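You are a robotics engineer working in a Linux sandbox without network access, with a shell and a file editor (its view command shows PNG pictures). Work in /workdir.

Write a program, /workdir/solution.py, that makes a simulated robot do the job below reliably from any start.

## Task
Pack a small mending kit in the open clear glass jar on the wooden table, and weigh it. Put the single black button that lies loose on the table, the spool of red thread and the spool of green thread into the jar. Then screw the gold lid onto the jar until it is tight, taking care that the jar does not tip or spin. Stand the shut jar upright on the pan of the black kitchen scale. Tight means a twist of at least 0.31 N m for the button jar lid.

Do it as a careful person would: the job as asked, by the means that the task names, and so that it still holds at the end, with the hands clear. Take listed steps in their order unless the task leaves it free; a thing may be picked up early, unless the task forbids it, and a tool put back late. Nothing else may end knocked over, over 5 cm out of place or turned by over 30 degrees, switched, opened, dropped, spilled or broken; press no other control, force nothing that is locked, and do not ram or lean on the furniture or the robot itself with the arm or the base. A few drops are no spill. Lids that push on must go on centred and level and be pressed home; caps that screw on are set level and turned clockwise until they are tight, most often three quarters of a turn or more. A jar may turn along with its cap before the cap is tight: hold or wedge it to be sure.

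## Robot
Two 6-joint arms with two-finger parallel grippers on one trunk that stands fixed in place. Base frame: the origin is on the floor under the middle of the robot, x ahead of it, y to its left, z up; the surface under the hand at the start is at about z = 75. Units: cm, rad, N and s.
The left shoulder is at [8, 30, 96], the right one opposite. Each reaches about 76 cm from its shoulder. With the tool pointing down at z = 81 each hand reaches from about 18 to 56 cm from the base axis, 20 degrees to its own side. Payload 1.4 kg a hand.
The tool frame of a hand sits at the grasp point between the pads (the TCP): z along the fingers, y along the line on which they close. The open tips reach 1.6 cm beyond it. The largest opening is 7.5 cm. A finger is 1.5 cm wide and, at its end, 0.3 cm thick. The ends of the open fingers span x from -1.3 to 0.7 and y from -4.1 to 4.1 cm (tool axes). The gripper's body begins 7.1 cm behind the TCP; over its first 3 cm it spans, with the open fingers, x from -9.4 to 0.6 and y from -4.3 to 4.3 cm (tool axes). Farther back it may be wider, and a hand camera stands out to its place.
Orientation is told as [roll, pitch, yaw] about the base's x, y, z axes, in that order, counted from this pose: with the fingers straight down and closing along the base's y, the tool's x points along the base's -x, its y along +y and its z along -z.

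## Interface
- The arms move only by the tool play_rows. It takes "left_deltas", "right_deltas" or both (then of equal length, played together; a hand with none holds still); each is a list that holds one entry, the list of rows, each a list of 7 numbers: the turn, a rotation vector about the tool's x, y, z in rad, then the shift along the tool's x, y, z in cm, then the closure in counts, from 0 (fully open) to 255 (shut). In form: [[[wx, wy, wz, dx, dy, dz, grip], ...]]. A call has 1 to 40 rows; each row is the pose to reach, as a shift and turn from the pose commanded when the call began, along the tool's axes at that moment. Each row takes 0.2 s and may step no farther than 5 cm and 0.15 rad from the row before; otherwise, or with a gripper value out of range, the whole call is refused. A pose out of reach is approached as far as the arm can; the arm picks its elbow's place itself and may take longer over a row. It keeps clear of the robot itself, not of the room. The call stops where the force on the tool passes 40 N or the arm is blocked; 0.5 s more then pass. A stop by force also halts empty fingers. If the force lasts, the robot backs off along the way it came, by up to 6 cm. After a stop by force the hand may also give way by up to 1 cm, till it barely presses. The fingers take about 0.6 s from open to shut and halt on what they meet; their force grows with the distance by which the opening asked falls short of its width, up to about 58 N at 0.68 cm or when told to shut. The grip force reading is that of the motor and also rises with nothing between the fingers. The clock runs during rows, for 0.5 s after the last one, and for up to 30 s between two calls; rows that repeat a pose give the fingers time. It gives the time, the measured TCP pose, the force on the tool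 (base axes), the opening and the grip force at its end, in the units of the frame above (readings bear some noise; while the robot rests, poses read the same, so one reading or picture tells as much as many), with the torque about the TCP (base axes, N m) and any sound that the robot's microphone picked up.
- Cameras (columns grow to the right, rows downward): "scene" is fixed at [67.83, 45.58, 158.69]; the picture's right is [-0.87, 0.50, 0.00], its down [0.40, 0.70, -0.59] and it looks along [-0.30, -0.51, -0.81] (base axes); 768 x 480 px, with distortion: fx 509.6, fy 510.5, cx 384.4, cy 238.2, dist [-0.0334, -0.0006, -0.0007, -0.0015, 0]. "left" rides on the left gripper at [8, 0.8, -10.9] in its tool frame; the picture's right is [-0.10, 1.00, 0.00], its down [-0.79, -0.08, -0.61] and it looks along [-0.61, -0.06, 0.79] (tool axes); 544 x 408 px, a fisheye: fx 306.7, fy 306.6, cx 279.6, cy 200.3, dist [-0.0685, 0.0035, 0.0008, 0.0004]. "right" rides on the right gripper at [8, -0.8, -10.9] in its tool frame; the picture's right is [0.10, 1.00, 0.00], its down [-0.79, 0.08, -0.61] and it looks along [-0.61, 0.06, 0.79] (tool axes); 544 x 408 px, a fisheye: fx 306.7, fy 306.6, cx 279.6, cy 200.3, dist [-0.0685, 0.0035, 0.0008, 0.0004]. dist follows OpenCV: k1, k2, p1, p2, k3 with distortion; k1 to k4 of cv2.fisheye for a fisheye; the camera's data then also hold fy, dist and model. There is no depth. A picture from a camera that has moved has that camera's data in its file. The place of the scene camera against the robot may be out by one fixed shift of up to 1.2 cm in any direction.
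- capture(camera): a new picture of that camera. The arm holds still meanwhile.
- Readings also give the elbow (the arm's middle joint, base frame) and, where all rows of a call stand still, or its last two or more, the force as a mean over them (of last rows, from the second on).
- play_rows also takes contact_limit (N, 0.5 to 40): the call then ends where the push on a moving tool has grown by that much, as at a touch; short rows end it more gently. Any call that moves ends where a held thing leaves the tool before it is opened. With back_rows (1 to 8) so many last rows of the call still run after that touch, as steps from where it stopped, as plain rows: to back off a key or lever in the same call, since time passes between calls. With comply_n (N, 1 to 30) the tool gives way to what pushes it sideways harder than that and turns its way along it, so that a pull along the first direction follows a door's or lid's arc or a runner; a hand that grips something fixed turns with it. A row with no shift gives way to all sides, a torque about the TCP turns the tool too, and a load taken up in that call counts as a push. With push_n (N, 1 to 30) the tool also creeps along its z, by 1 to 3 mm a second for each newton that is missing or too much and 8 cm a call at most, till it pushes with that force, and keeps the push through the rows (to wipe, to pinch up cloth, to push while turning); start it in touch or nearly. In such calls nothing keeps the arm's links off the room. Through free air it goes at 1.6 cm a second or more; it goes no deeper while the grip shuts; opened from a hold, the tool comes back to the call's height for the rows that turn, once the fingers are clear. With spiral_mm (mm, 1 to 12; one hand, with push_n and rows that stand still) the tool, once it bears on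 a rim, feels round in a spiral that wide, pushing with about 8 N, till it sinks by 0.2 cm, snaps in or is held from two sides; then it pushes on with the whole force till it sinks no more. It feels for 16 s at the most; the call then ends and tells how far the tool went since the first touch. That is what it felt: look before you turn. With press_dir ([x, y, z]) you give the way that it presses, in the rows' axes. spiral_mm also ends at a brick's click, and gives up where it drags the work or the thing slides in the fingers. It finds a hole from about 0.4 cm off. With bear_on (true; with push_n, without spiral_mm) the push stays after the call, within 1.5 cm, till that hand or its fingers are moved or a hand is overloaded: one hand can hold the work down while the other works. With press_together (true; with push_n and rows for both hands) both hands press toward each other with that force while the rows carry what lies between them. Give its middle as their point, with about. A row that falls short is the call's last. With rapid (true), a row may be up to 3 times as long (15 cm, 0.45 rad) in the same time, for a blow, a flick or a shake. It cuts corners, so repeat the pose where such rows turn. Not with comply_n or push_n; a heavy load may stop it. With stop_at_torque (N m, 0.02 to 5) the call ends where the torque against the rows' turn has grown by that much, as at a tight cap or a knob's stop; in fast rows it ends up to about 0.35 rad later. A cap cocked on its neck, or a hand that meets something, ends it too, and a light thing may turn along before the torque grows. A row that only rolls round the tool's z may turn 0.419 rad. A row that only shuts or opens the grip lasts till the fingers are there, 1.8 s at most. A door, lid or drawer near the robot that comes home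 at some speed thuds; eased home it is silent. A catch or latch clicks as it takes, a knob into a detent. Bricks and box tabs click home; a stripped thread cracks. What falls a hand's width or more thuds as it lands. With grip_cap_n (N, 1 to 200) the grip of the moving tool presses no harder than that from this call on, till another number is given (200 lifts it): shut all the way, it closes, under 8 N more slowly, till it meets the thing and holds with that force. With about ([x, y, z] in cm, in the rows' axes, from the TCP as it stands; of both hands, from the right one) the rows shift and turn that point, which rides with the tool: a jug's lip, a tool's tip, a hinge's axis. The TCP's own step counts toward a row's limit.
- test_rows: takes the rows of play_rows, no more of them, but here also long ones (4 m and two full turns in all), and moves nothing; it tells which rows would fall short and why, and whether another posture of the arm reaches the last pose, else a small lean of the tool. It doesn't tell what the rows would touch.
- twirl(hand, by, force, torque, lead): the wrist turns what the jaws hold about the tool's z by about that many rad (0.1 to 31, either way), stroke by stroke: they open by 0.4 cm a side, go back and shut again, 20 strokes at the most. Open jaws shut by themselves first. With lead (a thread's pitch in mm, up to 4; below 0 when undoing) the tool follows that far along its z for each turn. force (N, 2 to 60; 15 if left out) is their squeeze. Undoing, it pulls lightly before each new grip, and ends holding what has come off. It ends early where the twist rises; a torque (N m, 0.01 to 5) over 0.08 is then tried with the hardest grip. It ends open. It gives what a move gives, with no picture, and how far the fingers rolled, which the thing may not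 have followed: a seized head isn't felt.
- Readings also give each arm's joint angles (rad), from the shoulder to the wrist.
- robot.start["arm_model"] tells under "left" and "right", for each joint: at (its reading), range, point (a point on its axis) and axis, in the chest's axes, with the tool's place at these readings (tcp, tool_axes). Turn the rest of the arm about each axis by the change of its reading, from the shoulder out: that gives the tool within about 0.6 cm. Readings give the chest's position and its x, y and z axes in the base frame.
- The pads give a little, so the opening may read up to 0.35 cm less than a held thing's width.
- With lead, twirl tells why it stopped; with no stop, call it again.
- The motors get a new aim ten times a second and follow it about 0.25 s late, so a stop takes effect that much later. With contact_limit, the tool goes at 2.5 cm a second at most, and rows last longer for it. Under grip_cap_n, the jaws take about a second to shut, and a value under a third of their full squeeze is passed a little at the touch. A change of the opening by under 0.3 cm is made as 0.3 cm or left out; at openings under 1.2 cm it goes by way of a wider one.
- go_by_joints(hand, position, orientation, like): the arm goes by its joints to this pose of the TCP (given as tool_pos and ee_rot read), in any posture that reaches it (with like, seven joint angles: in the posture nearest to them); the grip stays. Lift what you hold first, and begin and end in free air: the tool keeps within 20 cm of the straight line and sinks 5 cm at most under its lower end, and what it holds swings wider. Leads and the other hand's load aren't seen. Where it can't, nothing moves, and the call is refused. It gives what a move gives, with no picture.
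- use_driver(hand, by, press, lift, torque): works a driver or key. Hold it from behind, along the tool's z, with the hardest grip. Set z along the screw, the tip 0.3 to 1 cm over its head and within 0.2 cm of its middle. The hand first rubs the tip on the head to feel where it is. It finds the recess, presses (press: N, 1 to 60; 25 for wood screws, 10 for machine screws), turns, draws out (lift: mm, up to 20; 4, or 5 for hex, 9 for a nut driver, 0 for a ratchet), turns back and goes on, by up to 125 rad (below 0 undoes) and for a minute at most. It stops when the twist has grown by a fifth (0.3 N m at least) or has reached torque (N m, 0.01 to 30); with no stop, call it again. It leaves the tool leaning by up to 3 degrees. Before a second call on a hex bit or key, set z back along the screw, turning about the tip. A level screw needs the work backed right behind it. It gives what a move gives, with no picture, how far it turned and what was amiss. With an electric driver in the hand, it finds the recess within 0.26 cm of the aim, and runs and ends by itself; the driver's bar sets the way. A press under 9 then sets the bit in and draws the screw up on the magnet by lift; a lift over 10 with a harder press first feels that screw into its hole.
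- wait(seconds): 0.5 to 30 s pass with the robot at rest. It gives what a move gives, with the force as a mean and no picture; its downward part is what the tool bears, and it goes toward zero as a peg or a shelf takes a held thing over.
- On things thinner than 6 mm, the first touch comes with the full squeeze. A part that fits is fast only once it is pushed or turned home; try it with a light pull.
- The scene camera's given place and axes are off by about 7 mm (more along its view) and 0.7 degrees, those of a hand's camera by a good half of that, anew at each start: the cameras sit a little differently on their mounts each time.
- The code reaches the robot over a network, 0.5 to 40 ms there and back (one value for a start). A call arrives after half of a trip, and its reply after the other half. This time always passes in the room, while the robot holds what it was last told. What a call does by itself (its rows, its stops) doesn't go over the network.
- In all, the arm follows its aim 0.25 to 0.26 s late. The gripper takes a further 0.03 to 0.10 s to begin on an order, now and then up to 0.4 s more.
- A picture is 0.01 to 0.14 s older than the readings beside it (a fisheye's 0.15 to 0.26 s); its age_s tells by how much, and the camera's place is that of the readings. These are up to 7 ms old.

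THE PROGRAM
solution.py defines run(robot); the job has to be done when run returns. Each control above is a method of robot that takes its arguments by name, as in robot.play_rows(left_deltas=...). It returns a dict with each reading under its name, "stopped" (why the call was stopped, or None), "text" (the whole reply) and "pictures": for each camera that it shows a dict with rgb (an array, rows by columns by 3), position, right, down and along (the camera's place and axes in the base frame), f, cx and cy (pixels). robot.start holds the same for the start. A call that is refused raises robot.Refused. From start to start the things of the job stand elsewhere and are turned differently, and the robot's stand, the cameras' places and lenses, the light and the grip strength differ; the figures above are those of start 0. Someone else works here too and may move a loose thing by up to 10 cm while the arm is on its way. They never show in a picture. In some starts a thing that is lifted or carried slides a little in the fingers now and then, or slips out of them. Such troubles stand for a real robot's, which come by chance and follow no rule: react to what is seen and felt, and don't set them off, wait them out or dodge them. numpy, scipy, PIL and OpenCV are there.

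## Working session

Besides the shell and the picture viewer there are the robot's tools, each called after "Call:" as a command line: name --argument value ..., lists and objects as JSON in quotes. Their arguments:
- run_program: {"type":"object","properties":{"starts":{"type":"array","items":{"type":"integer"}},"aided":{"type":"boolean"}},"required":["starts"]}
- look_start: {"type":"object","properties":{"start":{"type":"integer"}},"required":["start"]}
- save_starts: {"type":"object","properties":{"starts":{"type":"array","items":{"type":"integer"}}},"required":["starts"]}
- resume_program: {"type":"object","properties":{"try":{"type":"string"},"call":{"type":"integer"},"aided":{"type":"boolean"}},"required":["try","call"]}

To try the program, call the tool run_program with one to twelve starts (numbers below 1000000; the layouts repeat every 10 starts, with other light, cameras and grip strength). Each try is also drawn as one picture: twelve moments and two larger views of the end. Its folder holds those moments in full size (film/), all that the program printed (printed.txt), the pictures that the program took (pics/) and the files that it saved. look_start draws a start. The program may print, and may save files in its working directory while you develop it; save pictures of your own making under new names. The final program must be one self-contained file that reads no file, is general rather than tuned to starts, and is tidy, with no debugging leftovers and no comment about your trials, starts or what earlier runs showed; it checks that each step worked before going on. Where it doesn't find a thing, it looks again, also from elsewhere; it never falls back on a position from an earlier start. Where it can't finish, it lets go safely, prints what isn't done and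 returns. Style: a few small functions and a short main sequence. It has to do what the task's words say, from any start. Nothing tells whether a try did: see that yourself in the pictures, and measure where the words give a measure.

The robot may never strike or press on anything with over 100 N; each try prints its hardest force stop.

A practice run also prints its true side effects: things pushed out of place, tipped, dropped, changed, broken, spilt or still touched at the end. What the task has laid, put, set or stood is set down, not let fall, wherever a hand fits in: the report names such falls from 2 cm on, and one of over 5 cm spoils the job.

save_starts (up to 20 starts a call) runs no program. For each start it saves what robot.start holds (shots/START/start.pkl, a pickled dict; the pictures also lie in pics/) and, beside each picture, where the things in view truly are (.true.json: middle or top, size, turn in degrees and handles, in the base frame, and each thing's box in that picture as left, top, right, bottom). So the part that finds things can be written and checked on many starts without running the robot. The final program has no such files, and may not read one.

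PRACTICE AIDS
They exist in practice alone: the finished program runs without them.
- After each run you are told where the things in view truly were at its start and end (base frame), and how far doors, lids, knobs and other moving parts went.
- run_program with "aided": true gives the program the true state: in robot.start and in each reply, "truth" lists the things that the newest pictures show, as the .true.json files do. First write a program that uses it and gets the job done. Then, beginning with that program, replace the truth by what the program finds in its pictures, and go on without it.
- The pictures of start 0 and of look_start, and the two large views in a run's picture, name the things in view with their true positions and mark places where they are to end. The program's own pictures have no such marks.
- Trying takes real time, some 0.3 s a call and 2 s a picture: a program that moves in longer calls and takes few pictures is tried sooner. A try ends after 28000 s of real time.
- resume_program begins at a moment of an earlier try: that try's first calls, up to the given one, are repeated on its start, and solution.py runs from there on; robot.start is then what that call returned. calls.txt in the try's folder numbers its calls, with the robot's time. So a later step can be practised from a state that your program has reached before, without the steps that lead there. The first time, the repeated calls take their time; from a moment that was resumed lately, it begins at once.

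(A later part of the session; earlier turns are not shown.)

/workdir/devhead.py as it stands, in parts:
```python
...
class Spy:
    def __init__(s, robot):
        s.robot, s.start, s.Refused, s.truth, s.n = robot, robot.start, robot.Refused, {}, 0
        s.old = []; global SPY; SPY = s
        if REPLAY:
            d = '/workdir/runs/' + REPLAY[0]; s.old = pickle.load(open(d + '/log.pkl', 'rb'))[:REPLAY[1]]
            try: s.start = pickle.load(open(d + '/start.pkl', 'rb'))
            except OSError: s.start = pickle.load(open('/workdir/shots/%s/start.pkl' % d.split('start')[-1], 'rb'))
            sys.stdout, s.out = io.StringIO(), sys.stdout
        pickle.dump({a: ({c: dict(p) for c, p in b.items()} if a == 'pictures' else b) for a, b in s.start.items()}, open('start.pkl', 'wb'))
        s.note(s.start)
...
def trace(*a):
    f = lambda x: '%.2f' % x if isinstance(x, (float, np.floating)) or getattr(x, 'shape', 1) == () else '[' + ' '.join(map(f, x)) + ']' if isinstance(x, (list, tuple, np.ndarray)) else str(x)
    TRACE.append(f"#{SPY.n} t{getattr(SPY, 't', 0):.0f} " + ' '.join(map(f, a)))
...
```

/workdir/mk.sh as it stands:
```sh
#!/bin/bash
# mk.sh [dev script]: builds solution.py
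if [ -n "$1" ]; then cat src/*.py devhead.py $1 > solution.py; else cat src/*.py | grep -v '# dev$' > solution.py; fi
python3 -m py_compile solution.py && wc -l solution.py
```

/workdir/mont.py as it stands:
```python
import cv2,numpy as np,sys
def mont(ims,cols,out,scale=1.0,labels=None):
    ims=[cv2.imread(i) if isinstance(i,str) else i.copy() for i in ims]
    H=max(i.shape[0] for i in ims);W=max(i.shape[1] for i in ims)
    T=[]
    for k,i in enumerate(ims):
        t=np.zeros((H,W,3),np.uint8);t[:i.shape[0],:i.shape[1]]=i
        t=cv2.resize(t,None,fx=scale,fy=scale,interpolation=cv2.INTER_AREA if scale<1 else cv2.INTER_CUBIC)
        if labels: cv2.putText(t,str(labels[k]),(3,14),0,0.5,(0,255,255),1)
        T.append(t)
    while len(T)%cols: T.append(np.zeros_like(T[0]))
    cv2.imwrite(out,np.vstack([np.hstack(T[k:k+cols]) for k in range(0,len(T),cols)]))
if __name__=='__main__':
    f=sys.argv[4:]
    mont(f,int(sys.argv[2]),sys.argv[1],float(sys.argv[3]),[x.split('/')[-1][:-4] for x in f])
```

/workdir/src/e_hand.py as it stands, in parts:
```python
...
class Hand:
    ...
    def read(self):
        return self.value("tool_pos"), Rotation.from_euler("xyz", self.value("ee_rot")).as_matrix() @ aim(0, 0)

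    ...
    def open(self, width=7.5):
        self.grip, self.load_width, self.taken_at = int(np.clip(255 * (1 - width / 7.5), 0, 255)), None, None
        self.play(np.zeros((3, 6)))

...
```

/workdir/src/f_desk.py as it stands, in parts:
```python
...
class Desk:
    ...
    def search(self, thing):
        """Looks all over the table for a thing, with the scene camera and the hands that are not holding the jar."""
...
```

```bash
cd /workdir && cat src/g_job.py
```

```text
# ---------------------------------------------------------------- the steps

def grasp_of(desk, thing):
    """How a thing is taken: width, opening, force, tilts (the best first), and rise and depth.

    The point that lies by the rise over the thing's place goes that deep along the tool's z.
    """
    if thing is desk.lid:
        return 2 * LID_RADIUS, 7.5, 40, [45], -0.45, 1.1
    if thing is desk.shut_jar:
        return 2 * LID_RADIUS, 7.5, 200, [70], -0.5, 0.2
    if thing is desk.button:
        return 2.2, 4.2, 25, [15, 25, 5, 35, -5, -15, 45], 0.0, 1.3
    if thing.heading is None:
        return 2 * SPOOL_RADIUS, 4.8, 25, [20, 10, 30, 0, -10, 40], 1.15, 1.3
    return 2 * SPOOL_RADIUS, 4.8, 25, [0, 10, -10, 20], 0.0, 0.9


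def plan_pick(desk, hand, thing):
    """The poses from which to look at a thing and in which to grasp it, and the grasp's heading and tilt."""
    _, opening, _, tilts, rise, depth = grasp_of(desk, thing)
    bearing, options = hand.bearing(thing.place), []
    for swing in range(-110, 111, 10):
        heading = bearing + swing
        if thing.heading is not None and abs((heading - thing.heading + 90) % 180 - 90) > 5:
            continue
        for tilt in tilts:
            axes = aim(heading, tilt)
            grasp = thing.place + rise * UP - depth * axes[:, 2], axes
            view = thing.place + max(8, 13 - thing.height) * UP, aim(heading, min(tilt, 20))
            options.append((abs(swing) / 70 + abs(tilt - tilts[0]) / 30, [view, grasp], heading, tilt))
    return desk.choose(hand, options, opening, thing)


def come_over(desk, hand, thing):
    """Brings the hand over a thing till it is seen where it was expected; gives the plan for grasping it."""
    for _ in range(5):
        expected, ((above, _), *_) = thing.place, plan_pick(desk, hand, thing)
        if not hand.travel(above):
            continue
        view = hand.look(desk.scene)
        desk.track(view, thing)
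        if not (thing.find([view], 2.5) or thing.find([view], 12)):
            desk.search(thing)
        elif np.linalg.norm((thing.place - expected)[:2]) < 2:
            if thing.score is lid_score:
                thing.place = pinpoint(rim_score, view, thing.place, 0.4)[1]
            return plan_pick(desk, hand, thing)
    raise Failed(f"the hand did not get over {thing.name}")


def pick(desk, hand, thing):
    """Takes a thing off the table; gives the grasp's tilt, or None if the thing is not in the hand."""
    hand.open()
    (_, grasp), _, tilt = come_over(desk, hand, thing)
    width, opening, force, *_ = grasp_of(desk, thing)
    hand.open(opening)
    near = hand.settle(raised(grasp, 3), 0.3)
    if near and tilt < 40:
        before = thing.place
        near = thing.find([hand.look(desk.scene)], 1)
        grasp = grasp[0] + (thing.place - before), grasp[1]
    if near and thing is desk.button:
        near = hand.settle(raised(grasp, 0.8), 0.25, 6) and hand.touch_down(grasp)
    elif near:
        near = hand.settle(grasp, 0.2, 6)
    if near and hand.shut(width, force):
        hand.taken_at = hand.pose()
        hand.move(raised(hand.taken_at, 2.5), 6)
    if not hand.holds():
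        hand.open(opening)
        hand.move(raised(grasp, 5), 8)
        return None
    return tilt


def plan_release(desk, hand, held, tilt):
    """The poses from which to look at the jar and in which the held point is in its mouth, the fingers just clear."""
    jar, options = desk.jar, []
    for swing in range(-60, 61, 20):
        heading = hand.bearing(jar.place) + swing
        for other in tilt + np.arange(-20, 41, 10):
            axes = aim(heading, other)
            fingers = gripper_parts(3)[0] @ axes.T
            release = np.append((jar.place - axes @ held)[:2], jar.place[2] + JAR_HEIGHT - RING_HEIGHT + 0.4 - fingers[:, 2].min()), axes
            view = overhead((jar.place - 2 * flat(heading), aim(heading, np.clip(other, 10, 22))))
            options.append((abs(swing) / 70 + abs(other - tilt) / 15, [view, release]))
    return desk.choose(hand, options, 4, jar)[0]


def drop_in(desk, hand, held, tilt):
    """Lets go of the held thing in the jar's mouth; tells whether it was still in the hand by then."""
    for _ in range(5):
        expected, (above, _) = desk.jar.place, plan_release(desk, hand, held, tilt)
        there = hand.travel(above)
        if not hand.holds():
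            return False
        view = hand.look(desk.scene)
        if not (desk.jar.find([view], 2) or desk.jar.find([view], 12)):
            desk.search(desk.jar)
        elif there and np.linalg.norm(desk.jar.place - expected) < 2:
            desk.jar.place = pinpoint(ring_score, view, desk.jar.place, 0.3)[1]
            release = plan_release(desk, hand, held, tilt)[1]
            if hand.settle(raised(release, 4), 0.3) and hand.settle(release, 0.2, 5) and hand.holds():
                hand.open(hand.load_width + 1)
                hand.move(raised(release, 4), 10)
                return hand.travel(above)
    raise Failed("the hand did not get to the jar's mouth")


def lies_outside(desk, hand, thing):
    """Tells whether a thing that was let go over the jar has missed it."""
    hand.open()
    view = hand.look(desk.scene)
    inside = desk.jar.place + block((-2, 2), (-2, 2), (-7, 0))
    if thing is desk.button:
        seen = rate(button_score, view, grid(desk.jar.place + (0.8 - RING_HEIGHT) * UP, 2.4, 0.15).reshape(-1, 3), None).max() > 0.2
    else:
        seen = mean((red_thread if thing is desk.red else green_thread)(view.colours(inside[None])))[0] > 0.03
    trace("inside", thing.name, seen)  # dev
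    if seen:
        return False
    try:
        desk.search(thing)
    except Failed:
        return False
    return np.linalg.norm((thing.place - desk.jar.place)[:2]) > JAR_RADIUS + 0.5


def put_in(desk, thing):
    hand = desk.right
    for _ in range(6):
        tilt = pick(desk, hand, thing)
        if tilt is None:
            continue
        (position, axes), place = hand.taken_at, thing.place
        if thing.heading is not None:  # a lying spool only fits in end first
            place, tilt = place - np.cross(axes[:, 1], UP), tilt + 60
        desk.loose.remove(thing)
        if drop_in(desk, hand, (place - position) @ axes, tilt):
            if not lies_outside(desk, hand, thing):
                return
        else:
            hand.open()
            desk.search(thing)
        desk.loose.append(thing)
    raise Failed(f"{thing.name} did not stay in the fingers")


def side_grip(hand, ring, short=0.7, rise=0.0):
    """The pose that holds the jar from the side, low and with the camera on top, so that the lid stays free."""
    heading = hand.bearing(ring) + 70
    return ring - short * flat(heading) + (rise - 3) * UP, aim(heading + 180, -53)


def hold_jar(desk):
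    """Takes hold of the jar, and moves it if both hands can't work well where it stands."""
    hand, jar = desk.right, desk.jar
    for _ in range(5):
        hand.open()
        expected, there = jar.place, hand.travel(side_grip(hand, jar.place, 5, TRAVEL_HEIGHT - 5))
        view = hand.look(desk.scene)
        if not (jar.find([view], 2) or jar.find([view], 12)):
            desk.search(jar)
            continue
        if not there or np.linalg.norm(jar.place - expected) > 2 or not hand.settle(side_grip(hand, jar.place, 7, 1), 0.5):
            continue
        for short, within in ((5, 0.3), (3, 0.15), (0.7, 0.2)):
            score, ring = pinpoint(ring_score, hand.look(desk.scene), jar.place)
            trace("ring", score, ring)  # dev
            if score < jar.least or not hand.settle(side_grip(hand, ring, short), within, 5):
                break
            jar.place = ring
        else:
            if hand.shut(2 * JAR_RADIUS) and shift_jar(desk):
                return
        let_go_of_jar(desk)
    raise Failed("the jar could not be held")


def shift_jar(desk):
    """Sets the held jar down at the nearest good place for both hands; tells whether it is then still held."""
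    hand, jar = desk.right, desk.jar
    spots = np.vstack([jar.place, jar.place * UP + block((35, 46), (-11, 5), (0, 0))])
    outside = np.linalg.norm((spots - np.clip(spots, [34, -13, 0], [48, 7, 200])), axis=1)
    crowded = np.maximum(0, 11 - np.linalg.norm((spots - desk.lid.place)[:, :2], axis=1))
    spot = spots[(np.linalg.norm(spots - jar.place, axis=1) + 10 * outside + 3 * crowded).argmin()]
    if np.linalg.norm(spot - jar.place) > 1.5:
        goal = side_grip(hand, spot)
        if not (hand.settle(raised(hand.pose(), 2.2), 0.5, 5) and hand.settle(raised(goal, 2.2), 0.5, 8)
                and hand.settle(raised(goal, 0.6), 0.25, 4) and hand.touch_down(goal)):
            return False
        jar.place = spot
    score, jar.place = pinpoint(ring_score, hand.look(desk.scene), jar.place)
    trace("held ring", score, jar.place, hand.pose()[0])  # dev
    return score > jar.least and hand.holds()


def let_go_of_jar(desk):
    hand = desk.right
    hand.open()
    position, axes = hand.pose()
    hand.move((position - 6 * unit(axes[:, 2] * [1, 1, 0]) + UP, axes), 6)
    hand.move(overhead(hand.pose()), 12)


def see_lid(desk, expected, hinge, pitches, reach):
    """Looks at the lid over the held jar: its score, the middle of its top, and its pitch about the hinge."""
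    desk.right.reading = desk.left.reading
    view = desk.right.look()

    def fits(place, pitches, reach):
        return [(*pinpoint(rim_score, view, place, reach, turn(np.radians(pitch) * hinge) @ UP), pitch) for pitch in pitches]

    _, place, pitch = max(fits(expected, pitches, reach), key=lambda fit: fit[0])
    fit = max(fits(place, pitch + np.arange(-3, 4), 0.2), key=lambda fit: fit[0])
    trace("lid", fit[0], fit[1] - desk.jar.place, fit[2])  # dev
    return fit


def set_lid(desk):
    """Sets the held lid on the neck, near edge first so that it centres itself; tells whether it lies level there."""
    left, right = desk.left, desk.right
    position, axes = right.pose()
    seat = (desk.jar.place + (SEATED_HEIGHT - RING_HEIGHT) * UP - position) @ axes
    heading, tilt = right.bearing(desk.jar.place) - 110, 45
    ahead, hinge = flat(heading), flat(heading - 90)
    held = (desk.lid.place - left.taken_at[0]) @ left.taken_at[1] * [1, 0, 1]

    def seat_place():
        position, axes = right.pose()
        return position + axes @ seat

    def pose(rise, forward, pitch):
        axes = aim(heading, tilt + pitch)
        return seat_place() + rise * UP + forward * ahead - axes @ held, axes

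    def lid_place():
        position, axes = left.pose()
        return position + axes @ held

    if not (left.settle(raised(left.taken_at, 12.5), 1, 10) and left.settle(pose(3.5, -5, 0), 1, 12)):
        return False
    for attempt in range(4):
        for rise, reach in ((2.4, 1.1), (1.7, 0.4)):
            if not left.settle(pose(rise, -0.45, 7), 0.15, 5):
                return False
            score, place, pitch = see_lid(desk, lid_place(), hinge, (-5, 1, 7, 13), reach)
            if score > 0.35:
                if attempt == 0 and rise > 2:
                    left.learn(place - lid_place())
                position, axes = left.pose()
                held, tilt = (place - position) @ axes, tilt + np.clip(7 - pitch, -8, 8) * (abs(7 - pitch) > 1)
        for step in ((1.45, -0.45, 7), (1.15, -0.45, 7), (0.85, -0.45, 7), (0.7, -0.15, 7), (0.5, 0.1, 6), (0.25, 0.05, 3), (0, 0, 0)):
            if not left.move(pose(*step), 3):
                return False
        score, place, pitch = see_lid(desk, lid_place(), hinge, (-6, 0, 6), 0.5)
        if score > 0.35 and np.linalg.norm((place - seat_place())[:2]) < 0.35 and place[2] < seat_place()[2] + 0.45:
            left.open()
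            score, desk.shut_jar.place, pitch = see_lid(desk, seat_place(), hinge, (-6, 0, 6), 0.6)
            return score > 0.35 and abs(pitch) < 4 and desk.shut_jar.place[2] < seat_place()[2] + 0.3
        left.move(raised(left.pose(), 1.2), 4)
    raise Failed("the lid does not go onto the neck")


def screw(desk):
    """Turns the lid clockwise, stroke by stroke, till the twist between the two hands is enough."""
    left, turned = desk.left, 0
    middle, top = desk.right.bearing(desk.jar.place) - 110, desk.shut_jar.place

    def twist():
        return (left.reading["left_torque"][2] - left.reading["right_torque"][2]) / 2

    while turned < 800:
        swing = 28
        if not left.settle((top - 0.4 * UP, aim(middle + swing, 70)), 0.15, 8):
            raise Failed("the hand does not get round the lid")
        idle = twist()
        if not left.shut(2 * LID_RADIUS):
            raise Failed("the fingers missed the lid")
        while swing > -26 and left.holds():
            step = 8 if twist() - idle < 0.25 else 4
            swing, turned = swing - step, turned + step
            left.move((top - 0.5 * UP, aim(middle + swing, 70)), 8)
            trace("twist", turned, idle, left.reading["left_torque"][2], left.reading["right_torque"][2])  # dev
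            if twist() - idle > TIGHT:
                left.play(np.zeros((2, 6)))
                if twist() - idle > TIGHT - 0.05:
                    return turned
        left.open(7.3)
        score, place, _ = see_lid(desk, top, flat(middle - 90), (0,), 0.6)
        top = desk.shut_jar.place = place if score > 0.35 else top
    raise Failed("the lid does not get tight")


def shut_jar(desk):
    left = desk.left
    hold_jar(desk)
    for _ in range(5):
        if pick(desk, left, desk.lid) is not None and set_lid(desk):
            break
        if left.holds():
            raise Failed("the lid could not be brought over the jar")
        left.open()
        left.move(shifted(left.pose(), np.array([-3, 4, 2, 0, 0, 0])), 8)
    else:
        raise Failed("the lid did not stay in the fingers")
    turned = screw(desk)
    left.open()
    position, axes = left.pose()
    left.move((position - 5 * axes[:, 2] + 3 * UP, axes), 8)
    let_go_of_jar(desk)
    desk.right.park()
    desk.loose = []
    if turned < 120:
        raise Failed("the lid jammed on its thread")


def pan_of(desk):
    """The middle of the scale's pan, as it is seen now."""
    scale, view = desk.scale, desk.picture()
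    if scale.place is None or not (scale.find([view], 2.4) or scale.find([view], 12)):
        if not scale.find([view], 25, np.array([62.0, 5.0])) and scale.place is None:
            desk.search(scale)
    return scale.place + PAN_OFFSET * flat(scale.heading)


def weigh(desk):
    hand, jar = desk.left, desk.shut_jar
    for _ in range(5):
        pan = pan_of(desk)
        if pick(desk, hand, jar) is None:
            continue
        held = (jar.place - SHUT_HEIGHT * UP - hand.taken_at[0]) @ hand.taken_at[1]
        for _ in range(3):
            axes = aim(hand.bearing(pan), 70)
            goals = [(pan - short * flat(hand.bearing(pan)) - axes @ held, axes) for short in (0, 1, 2, 3)]
            goal = next((goal for goal in goals if hand.solve(raised(goal, 1.5))[1] > 0.08), goals[-1])
            there = hand.settle(overhead(hand.pose(), goal[0][2] - TABLE + 1.5), 0.4, 5) and hand.settle(raised(goal, 1.5), 0.4, 10)
            before, pan = pan, pan_of(desk)
            if not there or np.linalg.norm(pan - before) < 1.5:
                break
        if hand.holds() and not (there and hand.touch_down(goal)):
            raise Failed("the jar could not be stood on the pan")
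        hand.open()
        position, axes = hand.pose()
        jar.place = position
        hand.move((position - 5 * axes[:, 2] + 4 * UP, axes), 8)
        hand.travel((position * [1, 1, 0] - 14 * flat(hand.bearing(position)) + (TABLE + 23) * UP, aim(hand.bearing(position), 25)))
        if not jar.find([hand.look(desk.scene)], 12):
            desk.search(jar)
        if jar.place[2] > TABLE + SHUT_HEIGHT + 1 and np.linalg.norm((jar.place - pan)[:2]) < 4:
            return
    raise Failed("the jar did not stay in the fingers")


def withdraw(desk):
    """Sets down what a hand still carries, where it was taken from, and gets both hands clear."""
    for hand in (desk.left, desk.right):
        if hand is desk.right and desk.jar_is_held():
            let_go_of_jar(desk)
        elif hand.holds() and hand.taken_at and hand.travel(raised(hand.taken_at, 1)):
            hand.touch_down(hand.taken_at)
        hand.open()
        hand.park()


def run(robot):
    desk = Desk(robot)
    steps = [("find the things", desk.survey),
             *((f"put {thing.name} into the jar", partial(put_in, desk, thing)) for thing in (desk.button, desk.red, desk.green)),
             ("screw the lid on", partial(shut_jar, desk)),
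             ("stand the jar on the scale", partial(weigh, desk))]
    for index, (_, step) in enumerate(steps):
        try:
            trace("STEP", steps[index][0])  # dev
            step()
        except (Failed, robot.Refused) as reason:
            print(f"Stopped: {reason}. Not done: {'; '.join(name for name, _ in steps[index:])}.")
            break
    withdraw(desk)
```

```bash
cd /workdir && sed -i 's/s.robot, s.start, s.Refused, s.truth, s.n = robot, robot.start, robot.Refused, {}, 0/s.robot, s.start, s.Refused, s.truth, s.n, s.t, s.last = robot, robot.start, robot.Refused, {}, 0, 0, []/' devhead.py && ./mk.sh x0.py && cat caps.py && cat off.py
```

```text
1056 solution.py
import pickle,sys,glob
from mont import mont
d=glob.glob(f'runs/{sys.argv[1]}')[0]; L=pickle.load(open(d+'/log.pkl','rb'))
C={i+1:list(l['r']['pictures'].items())[0] for i,l in enumerate(L) if l['name']=='capture'}
if len(sys.argv)<3: print({i:c[0][0] for i,c in C.items()})
else:
    I=list(map(int,sys.argv[4:])); mont([C[i][1]['rgb'][...,::-1] for i in I],int(sys.argv[2]),'v/a.png',float(sys.argv[3]),I)
# offline replay: python3 off.py RUN script.py ; hook(tag, **vars) may be defined in the script
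import sys,os,pickle
run_=sys.argv[1]; src=''.join(open('/workdir/src/'+f).read() for f in sorted(os.listdir('/workdir/src')) if f.endswith('.py') and f[0]<=os.environ.get('UPTO','z'))+open('/workdir/devhead.py').read()+open(sys.argv[2]).read()
exec(compile(src,'all','exec'))
from mont import mont
n=len(pickle.load(open(f'/workdir/runs/{run_}/log.pkl','rb'))); REPLAY=(run_,n)
class Dead:
    start=None; Refused=ValueError
os.chdir('/tmp'); S=Spy(Dead()); sys.stdout=S.out; OV=[]
try: job(S)
except AttributeError as e: print('end',e)
if OV: mont(OV,3,'/workdir/v/a.png',0.8)
```

Call:
run_program --starts '[1]'

```text
start 1: the program ran to its end; ended at 393 s after 281 calls; force stops 0; side effects: none; picture: runs/015_start1/film.png
truly, at the start (base frame, cm): button middle [28.6, -16.9, 75.2], turned 157.0 degrees; button jar middle [40.7, 0.9, 79.9], turned 133.0 degrees; thread spool middle [47.1, -18.0, 77.1], turned 128.0 degrees; thread spool middle [29.6, -23.9, 77.1], turned 110.0 degrees; kitchen scale pan top [69.8, 14.8, 76.8], turned -96.0 degrees; button jar lid middle [41.0, 20.0, 75.7], turned -180.0 degrees; button middle [53.7, 34.0, 76.6], turned 116.0 degrees; button middle [53.7, 34.0, 75.9], turned 180.0 degrees; button middle [54.3, 32.9, 76.2], turned -69.0 degrees; button dish middle [55.0, 34.0, 77.1], turned -180.0 degrees; button middle [54.3, 35.1, 76.2], turned 5.0 degrees; button middle [55.7, 32.9, 76.6], turned 42.0 degrees; blank card middle [55.0, -28.0, 75.0], turned -102.0 degrees; button middle [55.7, 35.1, 76.6], turned 79.0 degrees; button middle [56.3, 34.0, 76.2], turned -32.0 degrees; glue stick middle [57.0, -40.0, 79.8], turned -180.0 degrees
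truly, at the end (base frame, cm): button middle [69.7, 15.2, 77.4], turned 136.0 degrees; button jar middle [69.6, 14.9, 81.7], turned 158.0 degrees; thread spool middle [69.0, 13.5, 79.6], turned -174.0 degrees; thread spool middle [69.8, 15.3, 83.8], turned 163.0 degrees; kitchen scale pan top [69.8, 14.8, 76.8], turned -96.0 degrees; button middle [53.7, 34.0, 76.6], turned 116.0 degrees; button middle [53.7, 34.0, 75.9], turned 180.0 degrees; button middle [54.3, 35.1, 76.2], turned 5.0 degrees; button middle [54.3, 32.9, 76.2], turned -69.0 degrees; button dish middle [55.0, 34.0, 77.1], turned -180.0 degrees; glue stick middle [57.0, -40.0, 79.8], turned -180.0 degrees; button middle [55.7, 35.1, 76.6], turned 79.0 degrees; button middle [55.7, 32.9, 76.6], turned 42.0 degrees; button middle [55.7, 32.9, 75.9], turned -143.0 degrees; button middle [56.3, 34.0, 76.2], turned -32.0 degrees; blank card middle [55.0, -28.0, 75.0], turned -102.0 degrees
truly, parts that move: kitchen scale tare button slides from 0 (shut) to 2 (open) mm: -0 at the start, -0 to -0 on the way, -0 at the end
```

View /workdir/runs/015_start1/film.png

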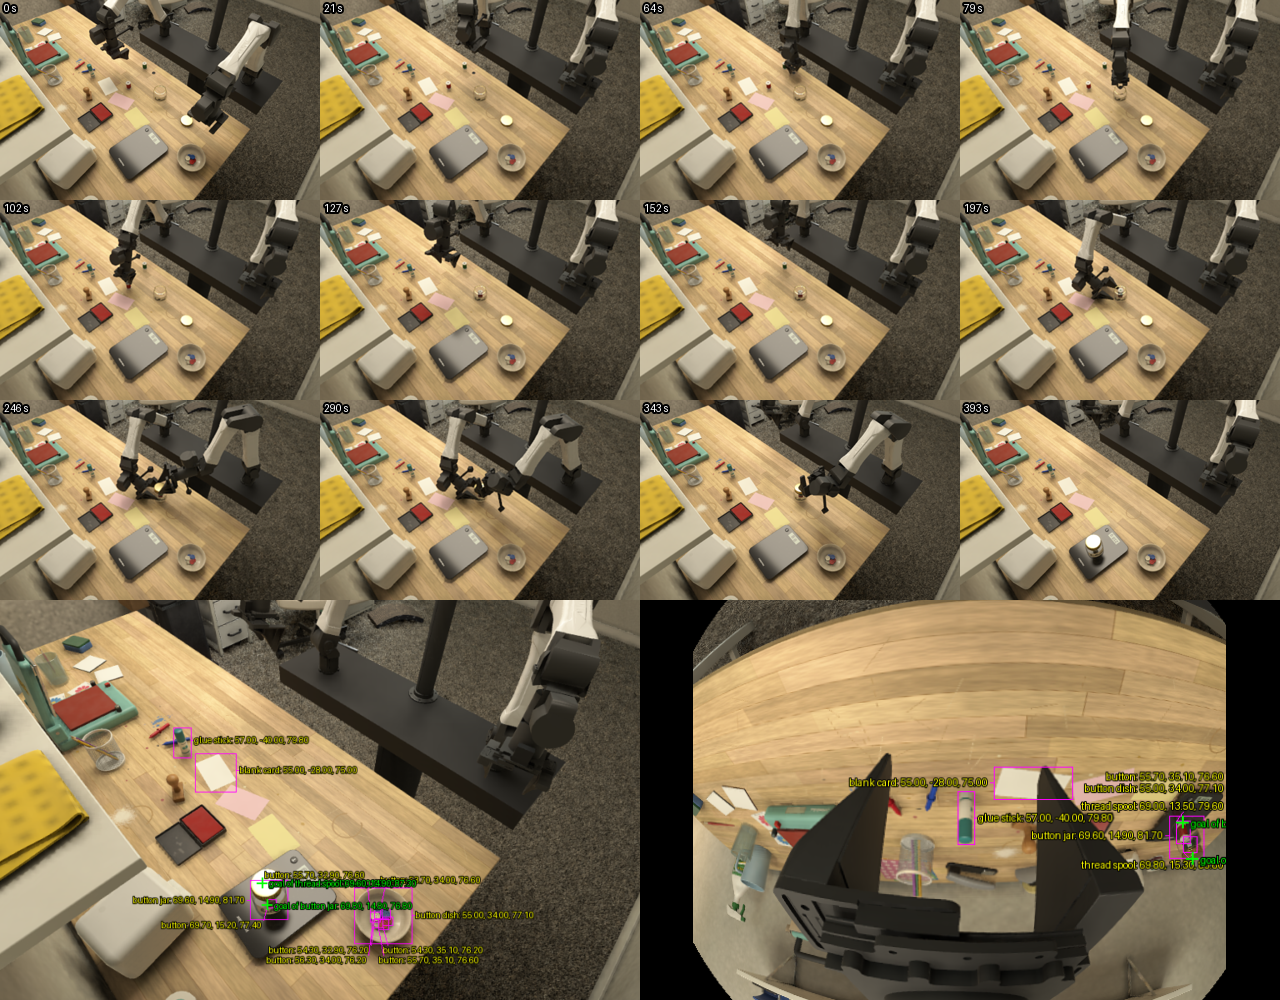

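```bash
cd /workdir && cat runs/015_start1/printed.txt; cat runs/015_start1/trace.txt; ls runs/015_start1
```

```text
#0 t0 STEP find the things
#8 t11 fix left [-0.06 0.46 0.21 -0.41 -0.41 0.50] 0.79
#11 t14 fix left [-0.42 -0.13 -0.21 -0.08 0.73 -0.49] 0.77
#11 t14 mount [0.59 0.29 -0.59] 0.00
#11 t14 fix left [0.58 -0.54 -0.38 0.04 0.08 -0.05] 0.00
#15 t22 fix right [0.64 -0.28 -0.31 -1.59 1.95 -1.73] 0.78
#18 t25 fix right [-0.48 0.61 0.21 0.25 0.62 0.53] 0.72
#18 t25 mount [-0.09 0.17 -0.01] 0.12
#18 t25 fix right [-0.03 -0.18 -0.03 -0.07 0.08 0.05] 0.00
#18 t25 find the button 0.88 [28.84 -16.64 75.35] None 32
#18 t25 find the spool of red thread 0.74 [47.33 -17.80 77.15] None 32
#18 t25 find the spool of green thread 0.64 [29.81 -23.46 77.15] None 32
#18 t25 find the jar 0.83 [40.94 1.00 83.20] None 32
#18 t25 find the lid 0.71 [41.51 20.04 76.45] None 32
#18 t25 STEP put the button into the jar
#20 t46 choose 0.71 2.25 [80.31 15]
#23 t51 fix right [0.18 -0.19 -0.10 -0.28 -0.40 -0.31] 1.51
#23 t51 find the spool of red thread 0.66 [47.02 -17.93 77.15] None 1.50
#23 t51 find the spool of green thread 0.00 [30.59 -24.19 77.15] None 1.50
#23 t51 find the spool of green thread 0.00 [40.09 -14.69 77.15] None 11
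#23 t51 find the jar 0.04 [40.29 0.91 83.20] None 1.50
#23 t51 find the jar 0.06 [29.97 -10.15 83.20] None 11
#23 t51 find the button 0.91 [28.81 -16.76 75.35] None 2.50
#24 t51 choose 0.71 2.22 [80.11 15]
#28 t56 fix right [-0.04 0.06 0.11 0.02 0.04 0.38] 0.48
#28 t56 find the button 0.90 [28.95 -16.84 75.35] None 1
#35 t64 touch right [-0.06 0.01 -0.26] 2 [-4.10 -1.10 10.20]
#36 t67 shut right 2.05 20.50
#38 t68 choose 0.00 12.39 []
#41 t74 fix right [0.21 -0.37 -0.22 -0.22 0.14 -0.15] 1.62
#41 t74 find the jar 0.89 [40.92 0.99 83.20] None 2
#42 t74 choose 0.00 12.31 []
#49 t82 ! heard: thud
#53 t86 fix right [-0.09 0.14 -0.08 -0.13 0.09 0.09] 0.04
#53 t86 inside the button 1.00
#53 t86 STEP put the spool of red thread into the jar
#55 t88 choose 0.00 6.27 [16.39 20]
#58 t92 fix right [-0.23 0.23 0.32 0.54 0.15 0.11] 0.74
#58 t92 find the spool of green thread 0.00 [30.59 -24.19 77.15] None 1.50
#58 t92 find the spool of green thread 0.00 [40.09 -14.69 77.15] None 11
#58 t92 find the jar 0.36 [40.90 0.98 83.20] None 1.50
#58 t92 find the spool of red thread 0.75 [47.13 -17.78 77.15] None 2.50
#59 t92 choose 0.00 6.27 [16.54 20]
#63 t97 fix right [0.06 -0.08 0.02 0.12 0.01 -0.10] 0.18
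#63 t97 find the spool of red thread 0.72 [47.04 -17.81 77.15] None 1
#65 t102 shut right 2.70 22.00
#67 t103 choose 0.00 12.33 []
#70 t108 fix right [0.17 -0.14 -0.31 -0.34 -0.01 -0.11] 0.67
#70 t108 find the jar 0.65 [40.95 0.99 83.20] None 2
#71 t108 choose 0.00 12.41 []
#82 t120 fix right [-0.08 0.07 -0.06 -0.11 -0.01 0.04] 0.02
#82 t120 inside the spool of red thread 0.00
#85 t124 fix right [0.07 0.24 -0.03 0.32 -0.37 0.14] 0.74
#88 t128 fix right [-0.22 -0.04 0.19 -0.12 0.29 0.05] 0.72
#92 t135 fix left [0.35 0.01 -0.34 -0.23 -0.55 0.47] 0.77
#95 t138 fix left [-0.19 -0.06 0.14 0.23 0.46 -0.38] 0.77
#97 t142 find the spool of red thread 0.58 [39.87 -0.61 77.15] None 42
#97 t142 STEP put the spool of green thread into the jar
#99 t149 choose 0.33 2.73 [15.33 10]
#102 t153 fix right [0.24 -0.15 0.13 0.23 -0.11 -0.28] 1.23
#102 t153 find the jar 0.23 [40.87 0.89 83.20] None 1.50
#102 t153 find the jar 0.23 [40.87 0.89 83.20] None 11
#102 t153 find the spool of green thread 0.82 [29.96 -23.59 77.15] None 2.50
#103 t153 choose 0.33 2.73 [14.95 10]
#106 t158 fix right [0.04 0.02 0.01 -0.04 -0.04 0.03] 0.20
#106 t158 find the spool of green thread 0.78 [29.94 -23.57 77.15] None 1
#108 t162 shut right 2.68 21.80
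#110 t164 choose 0.00 12.05 []
#113 t169 fix right [-0.04 -0.14 -0.27 -0.34 0.13 -0.12] 1.61
#113 t169 find the jar 0.60 [40.87 0.98 83.20] None 2
#114 t169 choose 0.00 12.12 []
#122 t179 fix right [-0.12 0.15 -0.06 -0.09 0.19 0.22] 0.03
#122 t179 inside the spool of green thread 1.00
#122 t179 STEP screw the lid on
#125 t186 fix right [-0.19 0.06 0.03 0.22 -0.56 0.17] 1.74
#125 t186 find the jar 0.80 [40.90 1.01 83.20] None 2
#128 t190 fix right [0.03 0.03 0.13 0.03 -0.12 -0.05] 0.30
#128 t190 ring 0.65 [41.00 0.98 83.22]
#133 t195 fix right [0.15 -0.25 -0.00 0.03 0.01 -0.27] 0.14
#133 t195 ring 0.74 [40.98 0.93 83.30]
#136 t198 fix right [-0.02 -0.08 -0.07 -0.08 0.14 -0.14] 0.14
#136 t198 ring 0.83 [40.99 1.02 83.25]
#138 t202 shut right 7.04 56.70
#139 t202 fix right [0.01 -0.02 0.02 -0.01 0.10 -0.21] 0.15
#139 t202 held ring 0.70 [40.84 1.07 83.06] [41.12 0.31 80.28]
#141 t204 choose 0.00 8.53 [-15.69 45]
#144 t208 fix left [-0.18 0.24 0.28 -0.27 -0.16 0.02] 0.94
#144 t208 find the lid 0.69 [41.34 20.02 76.45] None 2.50
#145 t208 choose 0.00 8.43 [-15.84 45]
#150 t216 shut left 6.01 33.80
#157 t228 lid 0.64 [-0.19 0.39 4.19] 7.00
#157 t228 fix left [-0.03 0.09 -0.45] 1.02
#163 t234 lid 0.64 [-0.12 0.38 3.81] 7.00
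#171 t241 lid 0.65 [-0.01 -0.03 2.17] 0.00
#173 t243 lid 0.66 [-0.03 -0.03 2.14] 0.00
#176 t249 shut left 6.03 56.40
#177 t250 twist 8 -0.03 0.18 -0.05
#178 t251 twist 16 -0.03 0.15 -0.03
#179 t252 twist 24 -0.03 0.11 -0.01
#180 t253 twist 32 -0.03 0.14 -0.08
#181 t254 twist 40 -0.03 0.10 -0.03
#182 t256 twist 48 -0.03 0.07 -0.04
#183 t257 twist 56 -0.03 0.14 -0.08
#185 t258 lid 0.70 [-0.02 -0.10 2.10] 0.00
#191 t268 shut left 6.03 56.80
#192 t269 twist 64 0.01 0.09 -0.07
#193 t270 twist 72 0.01 0.10 -0.04
#194 t271 twist 80 0.01 0.13 -0.06
#195 t272 twist 88 0.01 0.15 -0.05
#196 t273 twist 96 0.01 0.10 -0.07
#197 t275 twist 104 0.01 0.15 -0.10
#198 t276 twist 112 0.01 0.08 -0.07
#200 t277 lid 0.67 [-0.00 -0.11 2.06] 0.00
#203 t284 shut left 6.01 57.20
#204 t285 twist 120 -0.01 0.07 -0.06
#205 t286 twist 128 -0.01 0.14 -0.04
#206 t287 twist 136 -0.01 0.08 -0.03
#207 t288 twist 144 -0.01 0.05 -0.02
#208 t289 twist 152 -0.01 0.14 -0.04
#209 t290 twist 160 -0.01 0.11 -0.03
#210 t292 twist 168 -0.01 0.13 -0.03
#212 t293 lid 0.67 [-0.02 -0.14 2.04] 1.00
#218 t302 shut left 5.98 57.20
#219 t303 twist 176 -0.00 0.08 0.01
#220 t304 twist 184 -0.00 0.08 -0.02
#221 t306 twist 192 -0.00 0.13 -0.03
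#222 t307 twist 200 -0.00 0.16 -0.08
#223 t308 twist 208 -0.00 0.08 -0.06
#224 t309 twist 216 -0.00 0.17 -0.03
#225 t310 twist 224 -0.00 0.13 -0.09
#227 t312 lid 0.66 [-0.04 -0.16 1.96] 0.00
#231 t320 shut left 6.01 57.00
#232 t321 twist 232 -0.02 0.11 -0.04
#233 t322 twist 240 -0.02 0.11 -0.10
#234 t323 twist 248 -0.02 0.11 -0.02
#235 t324 twist 256 -0.02 0.15 -0.13
#236 t325 twist 264 -0.02 0.28 -0.20
#237 t326 twist 268 -0.02 0.44 -0.33
#238 t327 twist 272 -0.02 0.49 -0.45
#239 t328 twist 276 -0.02 0.65 -0.58
#246 t343 STEP stand the jar on the scale
#247 t343 find the scale 0.71 [68.11 15.07 76.80] -6.11 25
#249 t344 choose 0.00 11.28 [-39.89 70]
#252 t349 fix left [0.25 -0.05 -0.01 0.57 0.24 0.15] 1.54
#252 t349 find the shut jar 0.74 [40.77 1.27 85.15] None 2.50
#253 t349 choose 0.00 11.27 [-39.85 70]
#257 t357 shut left 5.99 56.40
#264 t370 find the scale 0.69 [68.20 14.98 76.80] -6.11 2.40
#274 t380 touch left [0.07 -0.01 -0.05] 2 [-2.90 1.30 1.00]
#278 t387 fix left [0.06 0.03 0.18 -0.46 -0.07 -0.29] 0.84
#278 t387 find the shut jar 0.62 [69.61 14.99 86.95] None 12
calls.txt
film
film.png
log.pkl
pics
printed.txt
solution.py
start.pkl
trace.txt
```

```bash
cd /workdir
cp -r src src_v1
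cat > tr.py <<'E'
# tr.py GLOB [full]: short summary of traces
import sys,glob,re
for d in sorted(glob.glob('runs/'+sys.argv[1])):
    T=open(d+'/trace.txt').read().split('\n'); print('==',d,open(d+'/printed.txt').read().strip()[-300:])
    out=[];tw=[]
    for l in T:
        w=l.split()
        if len(w)<3: continue
        k=w[2]
        if k=='twist': tw.append(w); continue
        if k=='fix':
            v=list(map(float,re.search(r'\[(.*)\]',l).group(1).split()))
            if max(map(abs,v[:3]))<0.8: continue
        if k=='find':
            m=re.search(r' (-?\d\.\d\d) \[.*\] (\S+) (\S+)$',l)
            if m.group(3) in('1.50','11'): continue
            if float(m.group(1))>0.5: continue
        if k in('choose','mount','ring','held'): continue
        if k=='STEP': l=' '.join(w[:2])+' >'+' '.join(w[3:])[:22]
        if k=='shut' and float(w[4])>5.8 and w[3]=='left': continue
        if k=='!' and 'thud' in l: l=w[0]+' thud'
        out.append(re.sub(r' t\d+ ',' ',l).replace('the ','').replace('spool of ','').replace(' thread',''))
    print(' | '.join(out))
    if tw: print('   twist', [' '.join(w[3:]) for w in tw[-2:]])
E
```

```text
(no output)
```

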